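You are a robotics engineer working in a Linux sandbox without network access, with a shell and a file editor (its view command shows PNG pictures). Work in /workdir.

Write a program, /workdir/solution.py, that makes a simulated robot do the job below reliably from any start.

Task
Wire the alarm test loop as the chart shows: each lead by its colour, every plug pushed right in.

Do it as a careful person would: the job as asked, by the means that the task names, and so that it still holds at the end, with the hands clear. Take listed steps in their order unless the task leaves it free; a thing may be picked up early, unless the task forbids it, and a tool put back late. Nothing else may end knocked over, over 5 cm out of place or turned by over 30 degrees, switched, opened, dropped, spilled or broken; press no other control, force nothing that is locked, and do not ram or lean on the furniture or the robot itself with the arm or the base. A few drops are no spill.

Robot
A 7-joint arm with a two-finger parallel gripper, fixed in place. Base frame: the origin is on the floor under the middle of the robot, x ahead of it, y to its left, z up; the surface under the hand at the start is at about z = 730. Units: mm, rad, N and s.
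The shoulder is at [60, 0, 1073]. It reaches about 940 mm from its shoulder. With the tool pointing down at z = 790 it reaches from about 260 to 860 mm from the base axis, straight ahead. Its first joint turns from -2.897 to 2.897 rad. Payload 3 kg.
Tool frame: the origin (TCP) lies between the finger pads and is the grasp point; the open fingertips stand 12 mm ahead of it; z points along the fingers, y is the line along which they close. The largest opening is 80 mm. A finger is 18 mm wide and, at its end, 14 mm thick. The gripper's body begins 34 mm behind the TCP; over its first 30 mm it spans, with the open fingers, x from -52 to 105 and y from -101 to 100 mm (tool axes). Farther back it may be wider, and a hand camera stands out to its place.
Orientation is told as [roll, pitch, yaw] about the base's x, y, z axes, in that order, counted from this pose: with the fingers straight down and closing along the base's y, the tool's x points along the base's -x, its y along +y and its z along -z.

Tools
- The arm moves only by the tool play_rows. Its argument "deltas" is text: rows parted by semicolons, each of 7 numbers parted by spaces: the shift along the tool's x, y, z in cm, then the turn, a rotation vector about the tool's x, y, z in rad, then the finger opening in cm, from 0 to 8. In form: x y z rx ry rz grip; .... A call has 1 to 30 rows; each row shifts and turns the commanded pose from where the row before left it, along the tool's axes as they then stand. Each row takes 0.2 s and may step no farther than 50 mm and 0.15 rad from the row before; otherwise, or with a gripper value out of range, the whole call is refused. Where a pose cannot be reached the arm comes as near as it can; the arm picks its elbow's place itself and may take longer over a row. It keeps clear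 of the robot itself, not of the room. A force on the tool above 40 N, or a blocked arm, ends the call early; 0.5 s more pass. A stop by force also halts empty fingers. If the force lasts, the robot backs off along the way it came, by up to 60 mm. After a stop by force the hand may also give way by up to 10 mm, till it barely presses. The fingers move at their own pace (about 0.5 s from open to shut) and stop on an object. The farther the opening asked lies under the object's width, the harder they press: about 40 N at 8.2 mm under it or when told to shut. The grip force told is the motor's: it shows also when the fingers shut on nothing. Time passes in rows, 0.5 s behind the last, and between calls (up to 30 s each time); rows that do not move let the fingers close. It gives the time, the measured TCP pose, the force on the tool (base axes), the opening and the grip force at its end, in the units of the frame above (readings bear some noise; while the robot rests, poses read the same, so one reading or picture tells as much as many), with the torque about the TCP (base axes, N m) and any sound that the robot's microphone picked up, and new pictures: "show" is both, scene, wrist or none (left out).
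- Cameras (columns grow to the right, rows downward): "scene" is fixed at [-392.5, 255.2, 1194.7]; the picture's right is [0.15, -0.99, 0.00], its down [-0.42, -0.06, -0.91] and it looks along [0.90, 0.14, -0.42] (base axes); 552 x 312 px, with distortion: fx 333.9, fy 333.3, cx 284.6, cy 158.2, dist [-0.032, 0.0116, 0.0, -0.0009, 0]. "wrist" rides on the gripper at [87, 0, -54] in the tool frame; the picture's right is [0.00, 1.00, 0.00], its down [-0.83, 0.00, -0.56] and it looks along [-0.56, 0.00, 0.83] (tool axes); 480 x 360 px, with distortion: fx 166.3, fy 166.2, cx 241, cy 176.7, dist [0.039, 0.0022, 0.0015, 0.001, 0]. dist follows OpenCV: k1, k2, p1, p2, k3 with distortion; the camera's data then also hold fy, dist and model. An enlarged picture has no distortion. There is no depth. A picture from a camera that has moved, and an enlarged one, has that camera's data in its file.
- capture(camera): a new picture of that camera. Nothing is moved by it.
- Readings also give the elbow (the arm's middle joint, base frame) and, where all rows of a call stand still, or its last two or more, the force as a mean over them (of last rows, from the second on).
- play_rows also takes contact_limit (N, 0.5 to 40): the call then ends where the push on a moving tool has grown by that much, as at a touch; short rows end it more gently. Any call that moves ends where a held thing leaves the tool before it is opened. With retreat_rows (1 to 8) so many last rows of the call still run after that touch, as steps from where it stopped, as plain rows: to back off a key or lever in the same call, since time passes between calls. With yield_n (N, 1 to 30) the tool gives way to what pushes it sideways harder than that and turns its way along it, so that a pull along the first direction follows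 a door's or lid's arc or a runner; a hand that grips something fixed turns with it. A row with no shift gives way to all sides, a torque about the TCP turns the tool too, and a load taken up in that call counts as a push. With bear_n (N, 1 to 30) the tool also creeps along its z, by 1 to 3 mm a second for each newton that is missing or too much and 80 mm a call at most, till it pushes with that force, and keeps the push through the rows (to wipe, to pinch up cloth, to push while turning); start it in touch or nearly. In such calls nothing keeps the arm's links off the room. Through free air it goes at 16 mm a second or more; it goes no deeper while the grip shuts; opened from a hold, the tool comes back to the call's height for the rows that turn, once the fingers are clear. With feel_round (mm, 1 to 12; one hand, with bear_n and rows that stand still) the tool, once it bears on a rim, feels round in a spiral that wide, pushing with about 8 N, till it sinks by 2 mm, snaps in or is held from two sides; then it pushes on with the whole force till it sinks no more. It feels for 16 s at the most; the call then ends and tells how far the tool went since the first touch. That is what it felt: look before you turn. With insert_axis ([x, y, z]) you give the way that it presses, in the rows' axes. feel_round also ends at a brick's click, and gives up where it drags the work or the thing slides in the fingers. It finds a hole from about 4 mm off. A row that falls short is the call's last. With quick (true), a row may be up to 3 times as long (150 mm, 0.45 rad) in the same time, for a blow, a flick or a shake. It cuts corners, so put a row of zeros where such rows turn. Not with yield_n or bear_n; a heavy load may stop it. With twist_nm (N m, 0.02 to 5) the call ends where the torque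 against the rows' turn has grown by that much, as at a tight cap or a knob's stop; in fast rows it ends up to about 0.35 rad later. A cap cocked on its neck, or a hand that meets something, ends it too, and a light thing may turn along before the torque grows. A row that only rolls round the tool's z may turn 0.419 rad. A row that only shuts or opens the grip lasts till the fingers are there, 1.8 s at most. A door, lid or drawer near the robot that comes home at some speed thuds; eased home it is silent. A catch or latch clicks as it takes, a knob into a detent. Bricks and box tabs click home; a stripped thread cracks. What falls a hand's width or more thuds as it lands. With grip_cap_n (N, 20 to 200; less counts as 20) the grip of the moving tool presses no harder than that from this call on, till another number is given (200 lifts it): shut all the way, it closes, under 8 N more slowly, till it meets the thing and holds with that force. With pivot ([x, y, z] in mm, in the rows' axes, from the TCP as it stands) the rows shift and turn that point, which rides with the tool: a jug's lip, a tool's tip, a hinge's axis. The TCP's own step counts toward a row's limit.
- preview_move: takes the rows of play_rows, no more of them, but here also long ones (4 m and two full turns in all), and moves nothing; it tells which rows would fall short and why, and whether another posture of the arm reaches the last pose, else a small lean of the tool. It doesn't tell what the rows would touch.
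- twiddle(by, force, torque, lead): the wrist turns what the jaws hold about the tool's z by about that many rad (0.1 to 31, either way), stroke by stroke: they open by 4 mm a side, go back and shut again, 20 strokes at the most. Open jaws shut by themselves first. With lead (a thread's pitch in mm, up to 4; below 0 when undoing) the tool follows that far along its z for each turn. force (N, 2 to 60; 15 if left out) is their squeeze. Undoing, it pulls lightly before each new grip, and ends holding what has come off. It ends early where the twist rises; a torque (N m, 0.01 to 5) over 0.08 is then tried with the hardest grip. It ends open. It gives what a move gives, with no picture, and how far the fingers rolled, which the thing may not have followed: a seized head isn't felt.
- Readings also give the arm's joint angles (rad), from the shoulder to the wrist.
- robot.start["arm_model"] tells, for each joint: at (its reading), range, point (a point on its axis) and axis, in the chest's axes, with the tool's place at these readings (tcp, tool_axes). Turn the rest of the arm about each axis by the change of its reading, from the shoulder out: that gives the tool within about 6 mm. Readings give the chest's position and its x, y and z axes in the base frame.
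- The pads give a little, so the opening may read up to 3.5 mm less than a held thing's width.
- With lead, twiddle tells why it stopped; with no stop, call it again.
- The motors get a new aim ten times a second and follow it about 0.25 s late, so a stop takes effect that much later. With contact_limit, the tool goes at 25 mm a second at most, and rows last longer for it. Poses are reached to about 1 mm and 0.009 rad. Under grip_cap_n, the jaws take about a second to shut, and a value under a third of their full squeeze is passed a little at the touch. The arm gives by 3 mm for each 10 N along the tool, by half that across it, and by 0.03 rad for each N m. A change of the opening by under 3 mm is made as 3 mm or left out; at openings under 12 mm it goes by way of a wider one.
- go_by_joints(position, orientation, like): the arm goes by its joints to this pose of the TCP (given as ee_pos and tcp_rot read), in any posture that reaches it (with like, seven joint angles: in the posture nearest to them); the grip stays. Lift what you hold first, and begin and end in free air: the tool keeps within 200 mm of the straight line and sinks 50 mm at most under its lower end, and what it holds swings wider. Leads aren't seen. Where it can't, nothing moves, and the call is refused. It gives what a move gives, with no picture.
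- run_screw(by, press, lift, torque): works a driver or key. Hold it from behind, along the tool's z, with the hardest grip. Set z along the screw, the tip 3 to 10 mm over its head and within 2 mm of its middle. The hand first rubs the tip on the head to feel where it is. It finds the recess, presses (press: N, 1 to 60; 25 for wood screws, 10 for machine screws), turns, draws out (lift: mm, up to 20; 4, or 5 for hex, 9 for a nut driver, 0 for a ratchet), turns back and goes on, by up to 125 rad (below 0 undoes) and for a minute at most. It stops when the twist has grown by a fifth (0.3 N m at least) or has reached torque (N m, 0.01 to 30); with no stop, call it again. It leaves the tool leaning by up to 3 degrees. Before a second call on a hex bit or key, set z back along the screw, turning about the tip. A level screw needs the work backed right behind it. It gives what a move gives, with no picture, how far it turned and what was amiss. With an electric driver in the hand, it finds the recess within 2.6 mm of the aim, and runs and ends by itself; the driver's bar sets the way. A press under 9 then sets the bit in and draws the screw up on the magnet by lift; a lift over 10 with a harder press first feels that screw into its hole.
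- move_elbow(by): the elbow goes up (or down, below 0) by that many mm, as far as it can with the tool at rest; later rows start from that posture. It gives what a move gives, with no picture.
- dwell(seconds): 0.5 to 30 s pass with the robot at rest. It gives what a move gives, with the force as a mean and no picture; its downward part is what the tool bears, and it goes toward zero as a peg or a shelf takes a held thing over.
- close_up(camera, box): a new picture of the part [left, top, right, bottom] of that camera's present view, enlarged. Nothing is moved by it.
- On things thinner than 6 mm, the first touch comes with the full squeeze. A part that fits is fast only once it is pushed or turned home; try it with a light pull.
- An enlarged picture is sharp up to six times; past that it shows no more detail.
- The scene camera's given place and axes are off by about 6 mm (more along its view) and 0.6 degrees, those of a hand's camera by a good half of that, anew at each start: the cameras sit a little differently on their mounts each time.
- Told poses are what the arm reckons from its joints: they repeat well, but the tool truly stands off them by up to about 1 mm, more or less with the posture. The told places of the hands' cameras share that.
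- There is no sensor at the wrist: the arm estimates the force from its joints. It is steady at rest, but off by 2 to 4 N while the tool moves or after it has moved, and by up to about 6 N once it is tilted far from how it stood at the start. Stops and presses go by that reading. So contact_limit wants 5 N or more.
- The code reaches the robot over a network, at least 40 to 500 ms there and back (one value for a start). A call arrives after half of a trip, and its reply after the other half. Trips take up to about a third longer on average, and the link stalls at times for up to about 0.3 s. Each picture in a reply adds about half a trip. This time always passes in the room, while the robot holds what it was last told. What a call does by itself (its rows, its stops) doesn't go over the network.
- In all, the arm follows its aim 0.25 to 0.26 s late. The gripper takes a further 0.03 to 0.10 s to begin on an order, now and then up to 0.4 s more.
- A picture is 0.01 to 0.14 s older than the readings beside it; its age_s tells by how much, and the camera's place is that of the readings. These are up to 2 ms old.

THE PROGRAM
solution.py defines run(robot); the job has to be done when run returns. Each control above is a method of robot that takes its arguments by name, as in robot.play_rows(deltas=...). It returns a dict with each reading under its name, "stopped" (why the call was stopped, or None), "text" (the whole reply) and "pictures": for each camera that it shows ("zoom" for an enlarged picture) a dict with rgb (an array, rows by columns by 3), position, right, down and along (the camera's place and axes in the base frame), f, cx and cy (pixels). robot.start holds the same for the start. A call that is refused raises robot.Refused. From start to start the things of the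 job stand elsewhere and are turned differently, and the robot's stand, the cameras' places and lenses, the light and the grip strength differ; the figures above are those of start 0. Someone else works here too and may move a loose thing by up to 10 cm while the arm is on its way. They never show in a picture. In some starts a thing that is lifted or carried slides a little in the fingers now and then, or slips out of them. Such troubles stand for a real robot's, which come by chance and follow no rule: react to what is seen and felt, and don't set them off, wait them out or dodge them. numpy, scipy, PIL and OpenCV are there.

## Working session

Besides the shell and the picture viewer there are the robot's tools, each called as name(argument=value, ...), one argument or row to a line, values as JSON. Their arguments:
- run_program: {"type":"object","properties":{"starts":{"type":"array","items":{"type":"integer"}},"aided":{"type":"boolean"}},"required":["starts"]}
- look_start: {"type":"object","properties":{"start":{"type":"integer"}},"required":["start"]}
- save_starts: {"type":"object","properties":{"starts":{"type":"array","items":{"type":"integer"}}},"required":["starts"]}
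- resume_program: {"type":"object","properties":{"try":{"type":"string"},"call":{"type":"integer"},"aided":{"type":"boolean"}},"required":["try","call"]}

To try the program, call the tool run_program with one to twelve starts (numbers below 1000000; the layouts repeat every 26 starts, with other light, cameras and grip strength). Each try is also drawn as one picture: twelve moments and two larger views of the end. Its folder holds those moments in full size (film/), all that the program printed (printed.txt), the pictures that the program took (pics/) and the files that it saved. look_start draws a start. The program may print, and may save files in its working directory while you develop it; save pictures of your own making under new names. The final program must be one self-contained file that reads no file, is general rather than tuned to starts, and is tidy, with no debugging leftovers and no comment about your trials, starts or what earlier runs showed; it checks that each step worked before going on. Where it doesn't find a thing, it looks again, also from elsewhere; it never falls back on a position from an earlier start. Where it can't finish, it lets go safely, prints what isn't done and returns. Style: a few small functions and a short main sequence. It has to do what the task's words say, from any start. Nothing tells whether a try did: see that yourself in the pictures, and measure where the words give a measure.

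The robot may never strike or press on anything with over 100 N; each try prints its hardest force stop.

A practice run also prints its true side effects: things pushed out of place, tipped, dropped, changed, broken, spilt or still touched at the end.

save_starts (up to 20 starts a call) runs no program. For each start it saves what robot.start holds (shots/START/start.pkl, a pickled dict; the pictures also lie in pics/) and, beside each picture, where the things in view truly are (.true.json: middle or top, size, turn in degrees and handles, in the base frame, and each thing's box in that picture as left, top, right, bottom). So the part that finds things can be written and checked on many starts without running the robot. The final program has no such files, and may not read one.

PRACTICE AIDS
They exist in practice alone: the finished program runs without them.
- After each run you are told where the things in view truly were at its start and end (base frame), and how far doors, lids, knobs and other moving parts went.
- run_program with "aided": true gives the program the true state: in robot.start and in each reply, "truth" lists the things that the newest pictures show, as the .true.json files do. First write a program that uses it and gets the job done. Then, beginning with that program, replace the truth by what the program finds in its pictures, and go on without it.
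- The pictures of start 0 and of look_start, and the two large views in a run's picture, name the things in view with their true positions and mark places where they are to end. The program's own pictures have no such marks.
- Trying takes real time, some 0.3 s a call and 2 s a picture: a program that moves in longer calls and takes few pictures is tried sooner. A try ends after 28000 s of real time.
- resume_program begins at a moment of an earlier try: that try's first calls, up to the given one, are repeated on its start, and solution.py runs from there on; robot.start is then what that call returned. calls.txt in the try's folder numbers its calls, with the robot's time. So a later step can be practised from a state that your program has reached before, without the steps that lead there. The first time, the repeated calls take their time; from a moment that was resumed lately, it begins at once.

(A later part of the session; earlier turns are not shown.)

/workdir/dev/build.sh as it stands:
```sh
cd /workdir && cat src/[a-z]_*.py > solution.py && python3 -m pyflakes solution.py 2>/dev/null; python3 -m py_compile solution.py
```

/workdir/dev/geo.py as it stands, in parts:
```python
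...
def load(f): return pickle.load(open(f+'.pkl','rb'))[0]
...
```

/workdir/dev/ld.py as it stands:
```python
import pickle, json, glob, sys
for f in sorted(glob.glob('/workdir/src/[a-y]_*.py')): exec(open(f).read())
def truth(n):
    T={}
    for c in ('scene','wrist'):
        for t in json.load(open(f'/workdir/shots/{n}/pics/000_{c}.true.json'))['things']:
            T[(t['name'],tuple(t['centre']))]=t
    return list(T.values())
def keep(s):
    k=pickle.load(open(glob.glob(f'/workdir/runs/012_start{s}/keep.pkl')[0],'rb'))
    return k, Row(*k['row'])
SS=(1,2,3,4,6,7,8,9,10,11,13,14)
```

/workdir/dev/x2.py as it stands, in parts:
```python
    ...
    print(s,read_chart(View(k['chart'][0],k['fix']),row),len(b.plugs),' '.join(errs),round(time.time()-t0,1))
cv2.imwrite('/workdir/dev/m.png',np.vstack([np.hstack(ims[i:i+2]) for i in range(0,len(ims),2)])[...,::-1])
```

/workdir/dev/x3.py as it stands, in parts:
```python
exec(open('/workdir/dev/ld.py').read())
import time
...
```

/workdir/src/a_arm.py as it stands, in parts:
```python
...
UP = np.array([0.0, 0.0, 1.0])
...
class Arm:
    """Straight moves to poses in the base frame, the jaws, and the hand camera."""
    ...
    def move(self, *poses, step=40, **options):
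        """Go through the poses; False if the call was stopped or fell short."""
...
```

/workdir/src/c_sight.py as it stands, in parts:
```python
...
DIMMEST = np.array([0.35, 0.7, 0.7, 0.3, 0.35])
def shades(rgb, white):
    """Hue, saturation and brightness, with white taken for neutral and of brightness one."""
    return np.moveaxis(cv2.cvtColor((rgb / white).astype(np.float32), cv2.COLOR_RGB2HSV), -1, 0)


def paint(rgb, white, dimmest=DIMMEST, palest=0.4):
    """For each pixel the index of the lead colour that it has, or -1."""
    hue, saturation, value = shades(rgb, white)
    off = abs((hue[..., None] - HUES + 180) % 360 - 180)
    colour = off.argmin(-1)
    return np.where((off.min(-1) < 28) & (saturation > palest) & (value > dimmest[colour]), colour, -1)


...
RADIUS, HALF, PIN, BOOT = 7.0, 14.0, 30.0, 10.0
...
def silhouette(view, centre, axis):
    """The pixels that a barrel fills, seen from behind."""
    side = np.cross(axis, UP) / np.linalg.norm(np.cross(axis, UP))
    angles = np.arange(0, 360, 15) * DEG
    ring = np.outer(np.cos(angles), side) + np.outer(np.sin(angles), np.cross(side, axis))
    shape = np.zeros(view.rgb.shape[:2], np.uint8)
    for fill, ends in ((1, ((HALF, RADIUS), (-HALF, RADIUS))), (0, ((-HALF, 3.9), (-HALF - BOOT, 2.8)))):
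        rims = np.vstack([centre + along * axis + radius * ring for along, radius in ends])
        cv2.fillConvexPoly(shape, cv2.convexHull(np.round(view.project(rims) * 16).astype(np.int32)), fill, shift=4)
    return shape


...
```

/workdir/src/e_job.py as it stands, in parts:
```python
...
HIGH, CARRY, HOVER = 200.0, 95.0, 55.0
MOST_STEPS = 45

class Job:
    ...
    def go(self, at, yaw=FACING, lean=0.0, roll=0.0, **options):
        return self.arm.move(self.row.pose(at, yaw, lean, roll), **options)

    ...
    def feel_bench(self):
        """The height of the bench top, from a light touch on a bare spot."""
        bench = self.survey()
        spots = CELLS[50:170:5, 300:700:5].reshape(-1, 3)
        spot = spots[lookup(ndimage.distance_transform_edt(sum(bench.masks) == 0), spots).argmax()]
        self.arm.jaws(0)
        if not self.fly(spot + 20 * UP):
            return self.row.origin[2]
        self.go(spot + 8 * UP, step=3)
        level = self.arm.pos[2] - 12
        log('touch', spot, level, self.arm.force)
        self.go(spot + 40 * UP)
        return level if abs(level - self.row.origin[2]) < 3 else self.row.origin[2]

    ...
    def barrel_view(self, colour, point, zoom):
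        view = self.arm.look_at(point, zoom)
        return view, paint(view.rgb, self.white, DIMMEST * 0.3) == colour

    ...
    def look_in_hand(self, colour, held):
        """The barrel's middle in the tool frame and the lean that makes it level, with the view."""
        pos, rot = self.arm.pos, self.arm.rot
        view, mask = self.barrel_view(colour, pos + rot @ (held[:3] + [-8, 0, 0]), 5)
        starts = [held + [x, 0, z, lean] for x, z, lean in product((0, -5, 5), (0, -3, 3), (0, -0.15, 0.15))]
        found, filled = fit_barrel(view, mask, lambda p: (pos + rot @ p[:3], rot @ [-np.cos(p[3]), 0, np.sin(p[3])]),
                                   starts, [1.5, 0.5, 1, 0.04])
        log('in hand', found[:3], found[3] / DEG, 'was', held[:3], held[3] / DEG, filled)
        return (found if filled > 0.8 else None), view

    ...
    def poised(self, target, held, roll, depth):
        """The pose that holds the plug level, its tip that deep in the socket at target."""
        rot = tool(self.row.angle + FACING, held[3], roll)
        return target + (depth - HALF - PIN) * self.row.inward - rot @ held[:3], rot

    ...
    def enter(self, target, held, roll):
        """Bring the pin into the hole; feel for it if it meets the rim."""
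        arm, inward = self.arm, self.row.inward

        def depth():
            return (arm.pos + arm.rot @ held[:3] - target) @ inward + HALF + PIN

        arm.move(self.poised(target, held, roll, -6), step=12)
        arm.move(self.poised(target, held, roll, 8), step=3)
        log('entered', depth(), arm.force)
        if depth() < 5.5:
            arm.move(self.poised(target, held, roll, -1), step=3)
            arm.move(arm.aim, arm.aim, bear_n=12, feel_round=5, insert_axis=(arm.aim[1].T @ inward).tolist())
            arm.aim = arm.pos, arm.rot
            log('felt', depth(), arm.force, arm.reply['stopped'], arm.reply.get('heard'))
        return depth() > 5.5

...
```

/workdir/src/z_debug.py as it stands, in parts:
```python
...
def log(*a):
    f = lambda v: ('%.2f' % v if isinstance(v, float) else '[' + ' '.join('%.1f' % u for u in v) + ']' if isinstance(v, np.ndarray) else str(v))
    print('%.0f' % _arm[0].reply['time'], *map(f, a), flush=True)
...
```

run_program(
  starts=[4,10],
)

```text
start 4: the program ran to its end; ended at 1211 s after 790 calls; force stops 0; side effects: none; picture: runs/016_start4/film.png
truly, at the start (base frame, mm): red lead middle [409.0, 401.0, 733.0]; red plug middle [173.0, 389.0, 737.0], turned 93.0 degrees; red plug middle [645.0, 411.0, 737.0], turned 93.0 degrees; yellow lead middle [551.0, 290.0, 733.0]; yellow plug middle [315.0, 299.0, 737.0], turned 87.0 degrees; yellow plug middle [787.0, 284.0, 737.0], turned 88.0 degrees; green lead middle [526.0, 362.0, 733.0]; green plug middle [290.0, 358.0, 737.0], turned 91.0 degrees; green plug middle [762.0, 368.0, 737.0], turned 91.0 degrees; blue lead middle [448.0, 301.0, 733.0]; blue plug middle [213.0, 278.0, 737.0], turned 96.0 degrees; blue plug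 middle [683.0, 326.0, 737.0], turned 96.0 degrees; orange lead middle [443.0, 474.0, 733.0]; orange plug middle [207.0, 469.0, 737.0], turned 91.0 degrees; orange plug middle [679.0, 481.0, 737.0], turned 91.0 degrees
truly, at the end (base frame, mm): red lead middle [326.0, 424.0, 743.0]; red plug middle [165.0, 516.0, 761.0], turned 0.0 degrees; red plug middle [489.0, 516.0, 761.0], turned 180.0 degrees; yellow lead middle [552.0, 281.0, 733.0]; yellow plug middle [317.0, 292.0, 737.0], turned 79.0 degrees; yellow plug middle [788.0, 283.0, 737.0], turned 88.0 degrees; green lead middle [520.0, 286.0, 736.0]; green plug middle [365.0, 378.0, 737.0], turned -165.0 degrees; green plug middle [722.0, 370.0, 737.0], turned -59.0 degrees; blue lead middle [453.0, 288.0, 733.0]; blue plug middle [218.0, 279.0, 737.0], turned 92.0 degrees; blue plug middle [685.0, 325.0, 737.0], turned 105.0 degrees; orange lead middle [587.0, 421.0, 748.0]; orange plug middle [431.0, 515.0, 761.0], turned -180.0 degrees; orange plug middle [755.0, 514.0, 761.0], turned -1.0 degrees; yellow dust cap middle [35.0, 370.0, 744.0], turned 0.0 degrees
 0.6 0.1]
876 gap 12.60
880 in hand [-6.6 0.8 10.3] 7.62 was [-2.5 0.0 8.3] 10.00 0.74
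880 failed None
895 DRAG green [-110.6 -123.5 7.0] 96.32 [-106.9 -164.7 13.9] [75.0 6.0] [53.0 -53.0 0.0]
906 pressing 3.43 [-2.6 -0.7 5.7]
917 WIRE green 3 [-62.4 -176.8 7.0] 97.88 [-61.8 -180.7 14.6] [97.9 10.0 0.0] 26
925 again [-0.1 -0.1 0.0] 0.92
927 down [0.5 0.3 0.3] [1.0 1.4 0.4]
929 gap 12.60
933 in hand [-5.4 0.8 10.2] 8.59 was [-2.5 0.0 8.4] 10.00 0.73
933 failed None
948 DRAG green [-110.3 -124.7 7.0] 98.32 [-106.0 -165.8 13.9] [105.0 6.0] [32.3 -13.4 0.0]
958 pressing 3.63 [-4.2 -0.1 3.8]
968 WIRE green 3 [-79.6 -138.3 7.0] 97.31 [-79.1 -142.3 14.6] [97.3 10.0 0.0] 26
975 again [0.4 -0.6 0.0] 0.93
978 down [0.4 -0.2 0.3] [-0.1 1.4 -1.2]
979 gap 12.80
983 in hand [-5.5 0.3 10.5] 8.81 was [-2.5 0.0 8.4] 10.00 0.73
983 failed None
998 DRAG green [-110.4 -125.4 7.0] 97.18 [-105.7 -166.4 13.9] [90.0 6.0] [-13.4 -32.3 0.0]
1008 pressing 3.43 [-2.9 -1.1 5.1]
1018 WIRE green 3 [-154.5 -155.4 7.0] 127.28 [-152.1 -158.6 14.6] [127.3 10.0 0.0] 26
1025 again [0.3 -0.8 0.0] 0.92
1027 down [0.3 -0.7 0.3] [-1.0 3.0 -0.7]
1028 gap 12.60
1032 in hand [-6.9 0.6 11.1] 9.55 was [-2.5 0.0 8.4] 10.00 0.72
1032 failed None
1046 DRAG green [-110.4 -124.7 7.0] 97.63 [-105.8 -165.7 13.9] [90.0 6.0] [38.9 -38.9 0.0]
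1056 pressing 3.43 [-2.9 -0.5 4.8]
1067 WIRE green 3 [-75.2 -162.7 7.0] 98.21 [-74.6 -166.6 14.6] [98.2 10.0 0.0] 26
1075 again [0.4 -0.9 0.0] 0.92
1077 down [0.6 0.0 -0.1] [-0.9 -0.1 -1.5]
1079 gap 12.80
1082 in hand [-6.5 0.6 10.4] 8.83 was [-2.6 0.0 8.0] 10.00 0.73
1082 failed None
1096 DRAG green [-110.4 -124.3 7.0] 98.18 [-105.9 -165.4 13.9] [90.0 6.0] [13.4 -32.3 0.0]
1106 pressing 3.33 [-1.7 -0.7 4.6]
1116 WIRE green 3 [-106.3 -157.7 7.0] 109.42 [-105.0 -161.4 14.6] [109.4 10.0 0.0] 26
1124 again [0.3 -1.9 0.0] 0.91
1126 down [0.2 0.1 0.4] [-2.3 -0.6 -1.2]
1128 gap 12.60
1131 in hand [-7.4 0.9 11.4] 8.71 was [-2.5 0.0 8.5] 10.00 0.72
1131 failed None
1146 DRAG green [-110.9 -122.9 7.0] 98.55 [-105.7 -163.8 13.9] [90.0 6.0] [38.9 -38.9 0.0]
1157 pressing 3.53 [-2.4 -0.1 5.5]
1167 WIRE green 3 [-74.5 -161.8 7.0] 100.44 [-73.8 -165.7 14.6] [100.4 10.0 0.0] 26
1175 again [-0.2 -1.1 -0.0] 0.92
1178 down [0.2 0.6 0.0] [0.1 0.6 -1.0]
1179 gap 12.60
1182 in hand [-6.1 0.6 10.4] 9.81 was [-2.6 0.0 8.2] 10.00 0.72
1182 failed None
1198 DRAG green [-110.3 -125.2 7.0] 99.19 [-105.2 -165.0 14.8] [90.0 14.0] [24.7 -24.7 0.0]
1208 pressing 3.18 [-3.1 -1.2 5.2]
seated [0, 4, 5, 9]

start 10: the program ran to its end; ended at 395 s after 270 calls; force stops 1, the hardest at 40 N; side effects: none; picture: runs/016_start10/film.png
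truly, at the start (base frame, mm): red lead middle [388.0, 432.0, 734.0]; red plug middle [620.0, 397.0, 737.0], turned 85.0 degrees; yellow lead middle [541.0, 292.0, 733.0]; yellow plug middle [306.0, 283.0, 737.0], turned 92.0 degrees; yellow plug middle [777.0, 303.0, 737.0], turned 92.0 degrees; green lead middle [540.0, 375.0, 733.0]; green plug middle [304.0, 372.0, 737.0], turned 91.0 degrees; green plug middle [776.0, 380.0, 737.0], turned 91.0 degrees; blue lead middle [352.0, 308.0, 733.0]; blue plug middle [117.0, 285.0, 737.0], turned 96.0 degrees; blue plug middle [587.0, 333.0, 737.0], turned 96.0 degrees; orange lead middle [486.0, 427.0, 733.0]; orange plug middle [250.0, 428.0, 737.0], turned 87.0 degrees; orange plug middle [722.0, 431.0, 737.0], turned 90.0 degrees
truly, at the end (base frame, mm): red lead middle [328.0, 423.0, 743.0]; red plug middle [165.0, 516.0, 761.0], turned 0.0 degrees; red plug middle [489.0, 516.0, 761.0], turned 180.0 degrees; yellow lead middle [259.0, 388.0, 745.0]; yellow plug middle [223.0, 516.0, 761.0], turned 0.0 degrees; yellow plug middle [298.0, 516.0, 761.0], turned -180.0 degrees; green lead middle [461.0, 396.0, 744.0]; green plug middle [356.0, 516.0, 761.0], turned 0.0 degrees; green plug middle [564.0, 516.0, 761.0], turned -180.0 degrees; blue lead middle [667.0, 387.0, 745.0]; blue plug middle [622.0, 516.0, 761.0], turned 0.0 degrees; blue plug middle [697.0, 516.0, 761.0], turned 180.0 degrees; orange lead middle [594.0, 425.0, 744.0]; orange plug middle [431.0, 516.0, 761.0], turned 0.0 degrees; orange plug middle [755.0, 516.0, 761.0], turned 180.0 degrees; blue zone module middle [1065.0, 480.0, 750.0], turned 0.0 degrees
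7 in hand [-0.1 1.2 11.6] 6.56 was [-1.9 0.0 12.1] 10.00 0.92
177 socket [-0.6 0.0 1.4]
180 entered 8.32 [3.0 -1.6 -1.6]
183 push 6 -2.22 [-1.6 -11.9 1.0] None None
184 push 9 -3.92 [-1.1 -13.0 0.3] snap None
194 WIRE green 3 [-145.1 -146.6 7.0] -177.37 [-141.2 -146.4 18.0] [-177.4 10.0 0.0] 26
200 again [0.0 -0.6 -0.0] 0.93
203 down [0.4 0.2 0.1] [-1.0 -0.2 2.9]
204 gap 12.60
209 in hand [-4.6 0.8 13.9] 8.46 was [-1.9 0.0 12.1] 10.00 0.87
209 socket None
212 entered 7.80 [0.1 -1.9 -0.6]
215 push 6 -2.60 [-2.2 -10.6 -1.7] None None
216 push 9 -4.40 [-3.7 -15.3 2.1] snap None
226 WIRE green 6 [269.2 -145.2 7.0] 9.63 [265.3 -145.9 14.6] [9.6 10.0 0.0] 26
232 again [-1.3 0.6 -0.0] 0.92
235 down [-0.2 0.4 -0.0] [0.3 -0.2 3.1]
236 gap 13.00
241 in hand [-8.8 1.0 10.9] 8.24 was [-2.6 0.0 8.1] 10.00 0.83
241 socket [-0.3 0.0 0.7]
244 entered 7.38 [0.3 -3.9 0.1]
247 push 6 -0.08 [-1.2 -16.1 -0.2] None None
248 push 9 -3.48 [-3.1 -15.4 0.9] None None
249 push 12 -5.58 [-4.3 -16.3 0.9] snap None
260 WIRE blue 8 [115.6 -188.8 7.0] 5.22 [110.8 -189.3 15.1] [5.2 15.0 0.0] 26
266 again [2.3 -0.2 0.0] 0.96
268 down [-0.1 -0.2 0.0] [0.1 -2.1 4.3]
269 gap 12.60
274 in hand [-6.3 1.3 11.0] 13.80 was [-2.5 0.0 9.1] 15.00 0.98
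274 socket [-0.8 0.0 0.9]
277 entered 7.26 [0.1 -1.9 1.4]
280 push 6 -2.26 [-2.1 -9.2 2.0] None None
281 push 9 -4.36 [-6.3 -13.9 2.6] snap None
292 WIRE blue 7 [-121.0 -200.0 7.0] -180.00 [-117.1 -200.0 14.6] [-180.0 10.0 0.0] 21
299 again [-0.1 -0.3 -0.0] 0.97
301 down [0.2 0.0 0.5] [0.3 -1.7 4.8]
303 gap 13.00
309 in hand [-5.3 1.4 11.0] 8.15 was [-2.6 0.0 8.2] 10.00 0.95
309 socket [-0.7 0.0 0.7]
312 entered 6.80 [1.1 -3.0 3.4]
315 push 6 -2.30 [1.6 -10.9 -1.5] None None
316 push 9 -5.21 [1.0 -9.7 -2.0] snap None
325 WIRE yellow 1 [-142.0 -235.0 7.0] 179.96 [-138.1 -235.0 14.6] [180.0 10.0 0.0] 26
333 again [1.3 -1.0 -0.0] 0.97
336 down [0.1 -0.2 0.2] [-0.9 0.3 3.3]
337 gap 13.00
342 in hand [-4.1 1.2 9.4] 9.15 was [-2.5 0.0 8.3] 10.00 0.92
342 socket [-0.4 0.0 0.8]
345 entered 7.71 [-0.4 -2.5 -1.1]
348 push 6 -0.61 [-1.4 -14.7 -0.1] None None
349 push 9 -3.01 [1.1 -15.9 0.7] snap None
360 WIRE yellow 2 [115.4 -222.6 7.0] -8.59 [111.5 -222.0 14.6] [-8.6 10.0 0.0] 26
367 again [1.3 0.1 0.0] 0.96
370 down [0.0 -0.2 0.3] [-0.1 -1.7 3.7]
371 gap 12.60
377 in hand [-6.0 1.4 10.2] 9.97 was [-2.5 0.0 8.3] 10.00 0.92
377 socket [-0.4 0.0 0.8]
380 entered 7.90 [-2.3 -1.9 -0.2]
383 push 6 -3.40 [-1.3 -9.6 -0.2] snap None
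seated [0, 1, 2, 3, 4, 5, 6, 7, 8, 9]
```

```bash
cd /workdir && ls runs | tail -4 && head -75 runs/016_start10/printed.txt | cut -c1-150; grep -n -m3 "failed" runs/016_start4/printed.txt; grep -i -n "stop" runs/016_start10/calls.txt | head
```

```text
014_start2
015_start2
016_start10
016_start4
17 row [459.3 519.7 728.9 -0.0] [-0.7 -0.5 -5.1] 0.37
32 touch [-200.0 -170.0 0.0] 732.60 [-0.9 0.4 2.5]
33 row [459.3 519.7 728.9 -0.0] [-0.7 -0.5 -5.1] 0.37
45 WIRE red 5 [148.9 -121.4 7.0] -4.95 [145.0 -121.1 18.0] [-5.0 10.0 0.0] 26
51 again [0.8 0.1 -0.0] 0.95
54 down [-0.0 -0.0 0.2] [-1.1 -1.2 4.2]
55 gap 12.60
60 in hand [-7.0 1.2 14.7] 8.13 was [-1.9 0.0 11.8] 10.00 0.95
60 socket [-0.5 0.0 0.7]
63 entered 6.67 [-0.3 -3.5 1.5]
66 push 6 -1.37 [-1.0 -12.9 -0.2] None None
67 push 9 -5.07 [-1.1 -9.7 -1.1] snap None
77 DRAG red [-308.0 -68.0 7.0] -180.00 [-266.0 -67.8 13.9] [90.0 6.0] [-0.0 -75.0 0.0]
86 pressing 4.39 [-1.1 -1.6 4.9]
96 WIRE red 0 [-309.3 -137.5 7.0] -177.52 [-305.3 -137.3 14.6] [-177.5 10.0 0.0] 26
103 again [0.6 -1.0 -0.0] 0.95
106 down [0.4 0.1 0.2] [0.2 -0.3 2.3]
107 gap 13.00
112 in hand [-5.5 1.4 10.3] 8.47 was [-2.6 0.0 8.2] 10.00 0.91
112 socket [-0.4 0.0 0.7]
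115 entered 7.55 [0.1 -2.6 0.7]
118 push 6 -1.85 [0.9 -13.0 -1.1] None None
119 push 9 -4.55 [-1.6 -13.9 -0.5] snap None
130 WIRE orange 9 [250.0 -90.0 7.0] 0.00 [249.9 -93.3 15.6] [36.0 20.0 -18.0] 40
136 again [-0.2 -0.4 0.0] 0.97
138 down [0.0 -0.5 0.0] [-0.6 0.4 2.8]
139 gap 12.60
144 in hand [-7.4 1.4 11.5] 18.51 was [-2.3 0.0 10.0] 20.00 0.93
144 socket None
147 entered 7.62 [-0.8 -2.5 1.2]
150 push 6 -3.22 [-3.1 -9.3 2.8] None None
151 push 9 -6.22 [-5.1 -8.1 2.0] snap None
161 WIRE orange 4 [-91.1 -131.3 7.0] 171.72 [-87.2 -131.8 18.0] [171.7 10.0 0.0] 26
168 again [0.4 -0.7 0.0] 0.99
171 down [-0.1 0.3 0.3] [0.3 -1.6 6.0]
172 gap 12.60
177 in hand [-0.1 1.2 11.6] 6.56 was [-1.9 0.0 12.1] 10.00 0.92
177 socket [-0.6 0.0 1.4]
180 entered 8.32 [3.0 -1.6 -1.6]
183 push 6 -2.22 [-1.6 -11.9 1.0] None None
184 push 9 -3.92 [-1.1 -13.0 0.3] snap None
194 WIRE green 3 [-145.1 -146.6 7.0] -177.37 [-141.2 -146.4 18.0] [-177.4 10.0 0.0] 26
200 again [0.0 -0.6 -0.0] 0.93
203 down [0.4 0.2 0.1] [-1.0 -0.2 2.9]
204 gap 12.60
209 in hand [-4.6 0.8 13.9] 8.46 was [-1.9 0.0 12.1] 10.00 0.87
209 socket None
212 entered 7.80 [0.1 -1.9 -0.6]
215 push 6 -2.60 [-2.2 -10.6 -1.7] None None
216 push 9 -4.40 [-3.7 -15.3 2.1] snap None
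226 WIRE green 6 [269.2 -145.2 7.0] 9.63 [265.3 -145.9 14.6] [9.6 10.0 0.0] 26
232 again [-1.3 0.6 -0.0] 0.92
235 down [-0.2 0.4 -0.0] [0.3 -0.2 3.1]
236 gap 13.00
241 in hand [-8.8 1.0 10.9] 8.24 was [-2.6 0.0 8.1] 10.00 0.83
241 socket [-0.3 0.0 0.7]
244 entered 7.38 [0.3 -3.9 0.1]
247 push 6 -0.08 [-1.2 -16.1 -0.2] None None
248 push 9 -3.48 [-3.1 -15.4 0.9] None None
249 push 12 -5.58 [-4.3 -16.3 0.9] snap None
260 WIRE blue 8 [115.6 -188.8 7.0] 5.22 [110.8 -189.3 15.1] [5.2 15.0 0.0] 26
266 again [2.3 -0.2 0.0] 0.96
268 down [-0.1 -0.2 0.0] [0.1 -2.1 4.3]
269 gap 12.60
274 in hand [-6.3 1.3 11.0] 13.80 was [-2.5 0.0 9.1] 15.00 0.98
274 socket [-0.8 0.0 0.9]
277 entered 7.26 [0.1 -1.9 1.4]
280 push 6 -2.26 [-2.1 -9.2 2.0] None None
281 push 9 -4.36 [-6.3 -13.9 2.6] snap None
292 WIRE blue 7 [-121.0 -200.0 7.0] -180.00 [-117.1 -200.0 14.6] [-180.0 10.0 0.0] 21
299 again [-0.1 -0.3 -0.0] 0.97
301 down [0.2 0.0 0.5] [0.3 -1.7 4.8]
303 gap 13.00
309 in hand [-5.3 1.4 11.0] 8.15 was [-2.6 0.0 8.2] 10.00 0.95
309 socket [-0.7 0.0 0.7]
45:219 failed None
53:269 failed None
61:322 failed None
```

```bash
cd /workdir && cat runs/016_start4/pics/$(ls runs/016_start4/pics | grep zoom.json | tail -1); echo; python3 - <<'E'
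import json,glob
for r in ('016_start4','016_start10'):
    print(r,[f.split('/')[-1][:3] for f in sorted(glob.glob(f'/workdir/runs/{r}/pics/*zoom.json')) if 800<json.load(open(f))['f']<900])
E
```

```text
{"position": [664.4, 350.3, 997.3], "right": [-1.0, 0.0033, 0.0028], "down": [0.0041, 0.9115, 0.4114], "along": [-0.0012, 0.4114, -0.9115], "f": 273.0, "cx": 242.0, "cy": 279.3, "age_s": 0.112}
016_start4 ['073', '099', '124', '149', '174', '211', '247', '283', '318', '353', '388', '423', '458', '492', '526', '561', '595', '629', '663', '697', '731', '765', '799', '833']
016_start10 ['056', '099', '125', '151', '175', '200', '225', '250', '273', '297']
```

```bash
cd /workdir && head -4 runs/016_start4/printed.txt; cat > dev/x4.py <<'E'
exec(open('/workdir/dev/ld.py').read())
L=[]
for r,ns,cols in (('016_start4',['073','099','124','174'],[1,1,0,3]),('016_start10',['056','175','200','225','273'],[0,3,3,4,2])):
    fs=sorted(glob.glob(f'/workdir/runs/{r}/pics/*zoom.png')); white=np.median(cv2.imread(fs[1])[...,::-1].reshape(-1,3),0)
    for n,c in zip(ns,cols):
        im=cv2.imread(f'/workdir/runs/{r}/pics/{n}_zoom.png'); m=paint(im[...,::-1],white,DIMMEST*.3)
        v=np.zeros_like(im); v[m>=0]=90; v[m==c]=255
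        h,s,val=shades(im[...,::-1],white)
        L.append(np.vstack([np.clip(im*1.8,0,255).astype(np.uint8)[:,140:340],v[:,140:340],np.repeat((s*255).astype(np.uint8)[...,None],3,2)[:,140:340]]))
cv2.imwrite('/workdir/dev/m.png',np.hstack(L))
E
python3 dev/x4.py
```

```text
18 row [460.3 520.5 729.2 -0.0] [-0.6 -2.5 6.5] 0.31
34 touch [-200.0 -195.0 0.0] 730.30 [-1.6 -3.4 13.9]
35 row [460.3 520.4 730.3 -0.0] [-0.4 -1.7 5.7] 0.33
47 DRAG orange [209.0 -38.0 7.0] 0.00 [167.1 -39.4 13.9] [90.0 6.0] [-95.5 -95.5 0.0]
```

View /workdir/dev/m.png

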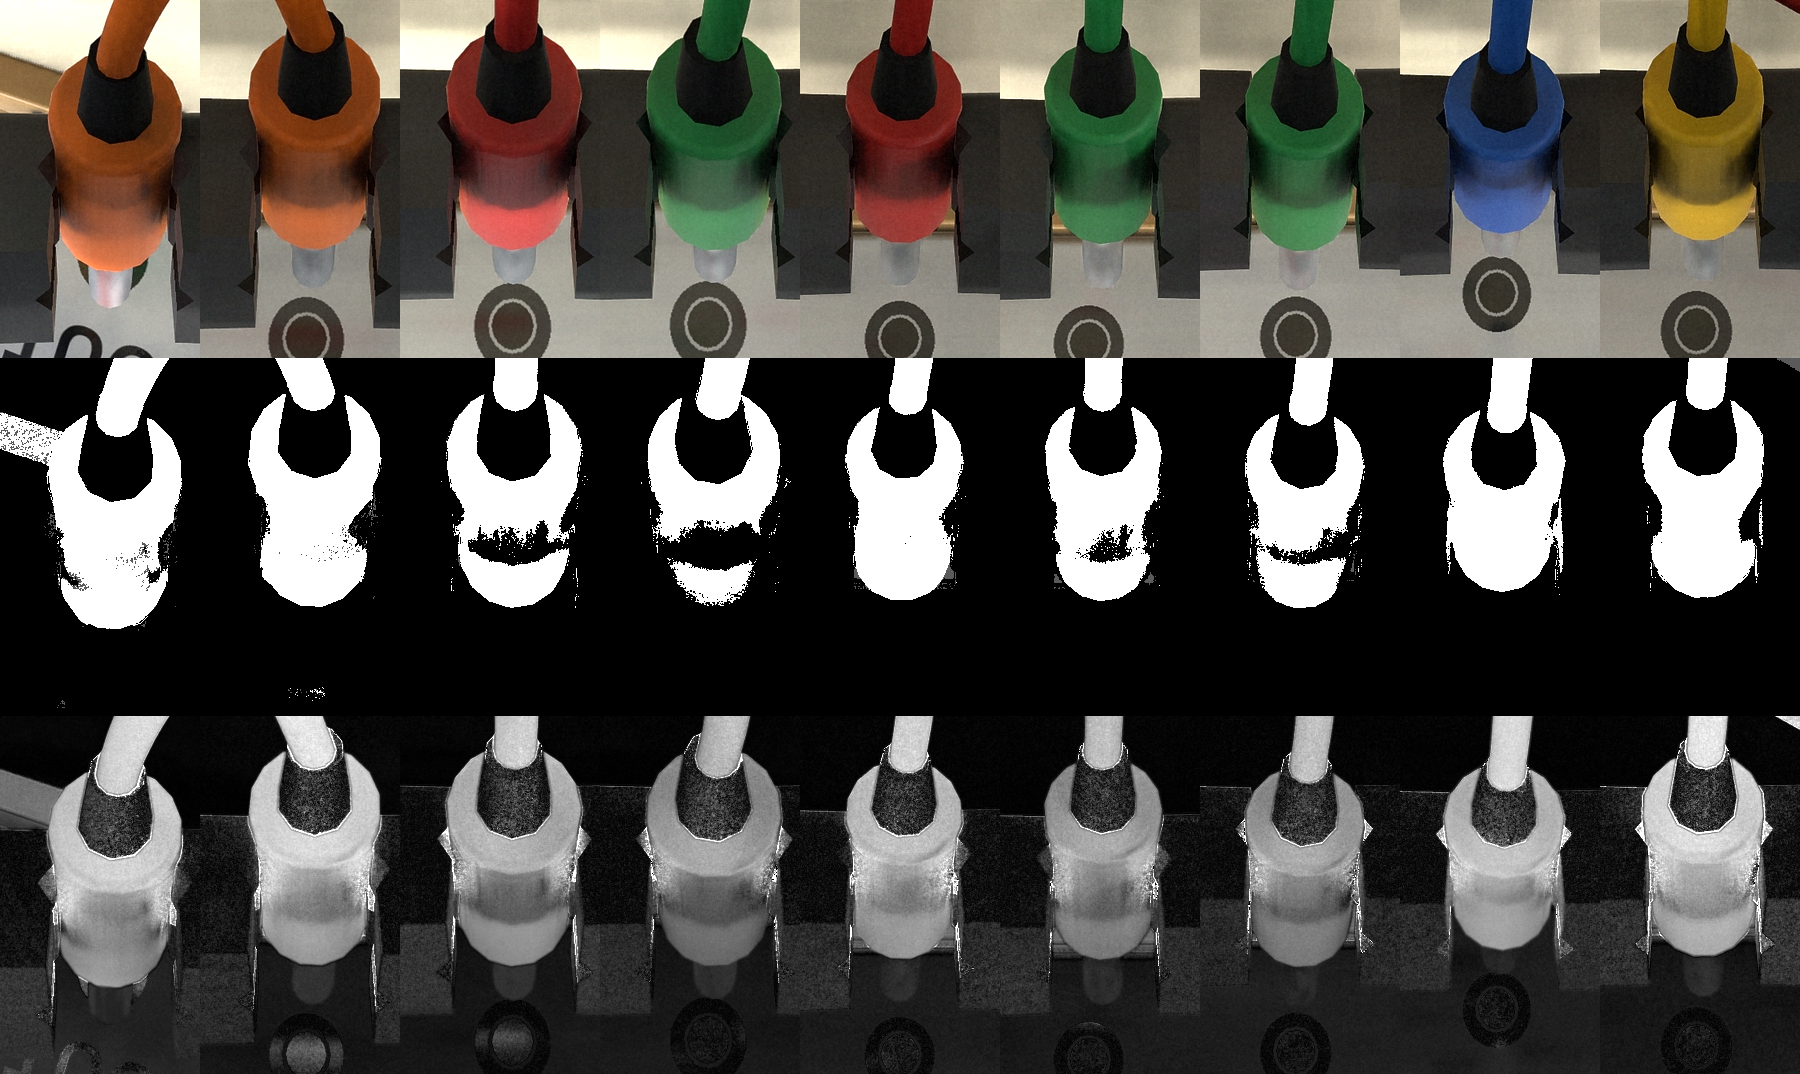

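```bash
cd /workdir && python3 - <<'E'
p='/workdir/src/e_job.py'; s=open(p).read()
s=s.replace("return view, paint(view.rgb, self.white, DIMMEST * 0.3) == colour","return view, paint(cv2.GaussianBlur(view.rgb, (0, 0), 1), self.white, DIMMEST * 0.1, 0.24) == colour")
s=s.replace("(held[:3] + [-8, 0, 0]), 5)","(held[:3] + [-22, 0, 0]), 4.5)")
s=s.replace("found if filled > 0.8","found if filled > 0.7")
s=s.replace("""        self.go(spot + 8 * UP, step=3)
""","""        self.go(spot + 15 * UP)
        self.go(spot + 8.5 * UP, step=0.6)
""")
s=s.replace("arm.move(self.poised(target, held, roll, -6), step=12)","arm.move(self.poised(target, held, roll, -5), step=12)")
s=s.replace("arm.move(self.poised(target, held, roll, 8), step=3)","arm.move(self.poised(target, held, roll, 8), step=1.5)")
open(p,'w').write(s)
p='/workdir/src/c_sight.py'; s=open(p).read()
s=s.replace("((1, ((HALF, RADIUS), (-HALF, RADIUS))),","((1, ((HALF, 6.85), (-HALF, 6.85))),")
open(p,'w').write(s)
E
cat >> src/z_debug.py <<'E'
_note = Arm.note
def _nt(self, reply):
    _note(self, reply)
    odd = {k: v for k, v in reply.items() if k.startswith('out of') or (k == 'stopped' and v) or (k == 'heard' and v != 'snap')}
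    if odd: log('!!!', str(odd)[:260], self.pos, self.force)
Arm.note = _nt
E
cat > dev/sum.py <<'E'
import sys,glob,re
for d in sorted(glob.glob(f'/workdir/runs/{sys.argv[1]}_start*'),key=lambda d:int(d.split('start')[-1])):
    L=open(d+'/printed.txt').read().split('\n')
    c=lambda w:sum(w in l for l in L)
    print(d.split('/')[-1],'wire',c('WIRE'),'drag',c('DRAG'),'fail',c('failed'),'felt',c('felt'),'odd',c('!!!'),'|',[l for l in L if l][-1][:110])
    if len(sys.argv)>2:
        for l in L:
            if re.search(sys.argv[2],l): print('    ',l[:230])
E
sed -i 's/^MOST_STEPS = 45/MOST_STEPS = 26/' src/e_job.py; sh dev/build.sh
```

```text
(no output)
```

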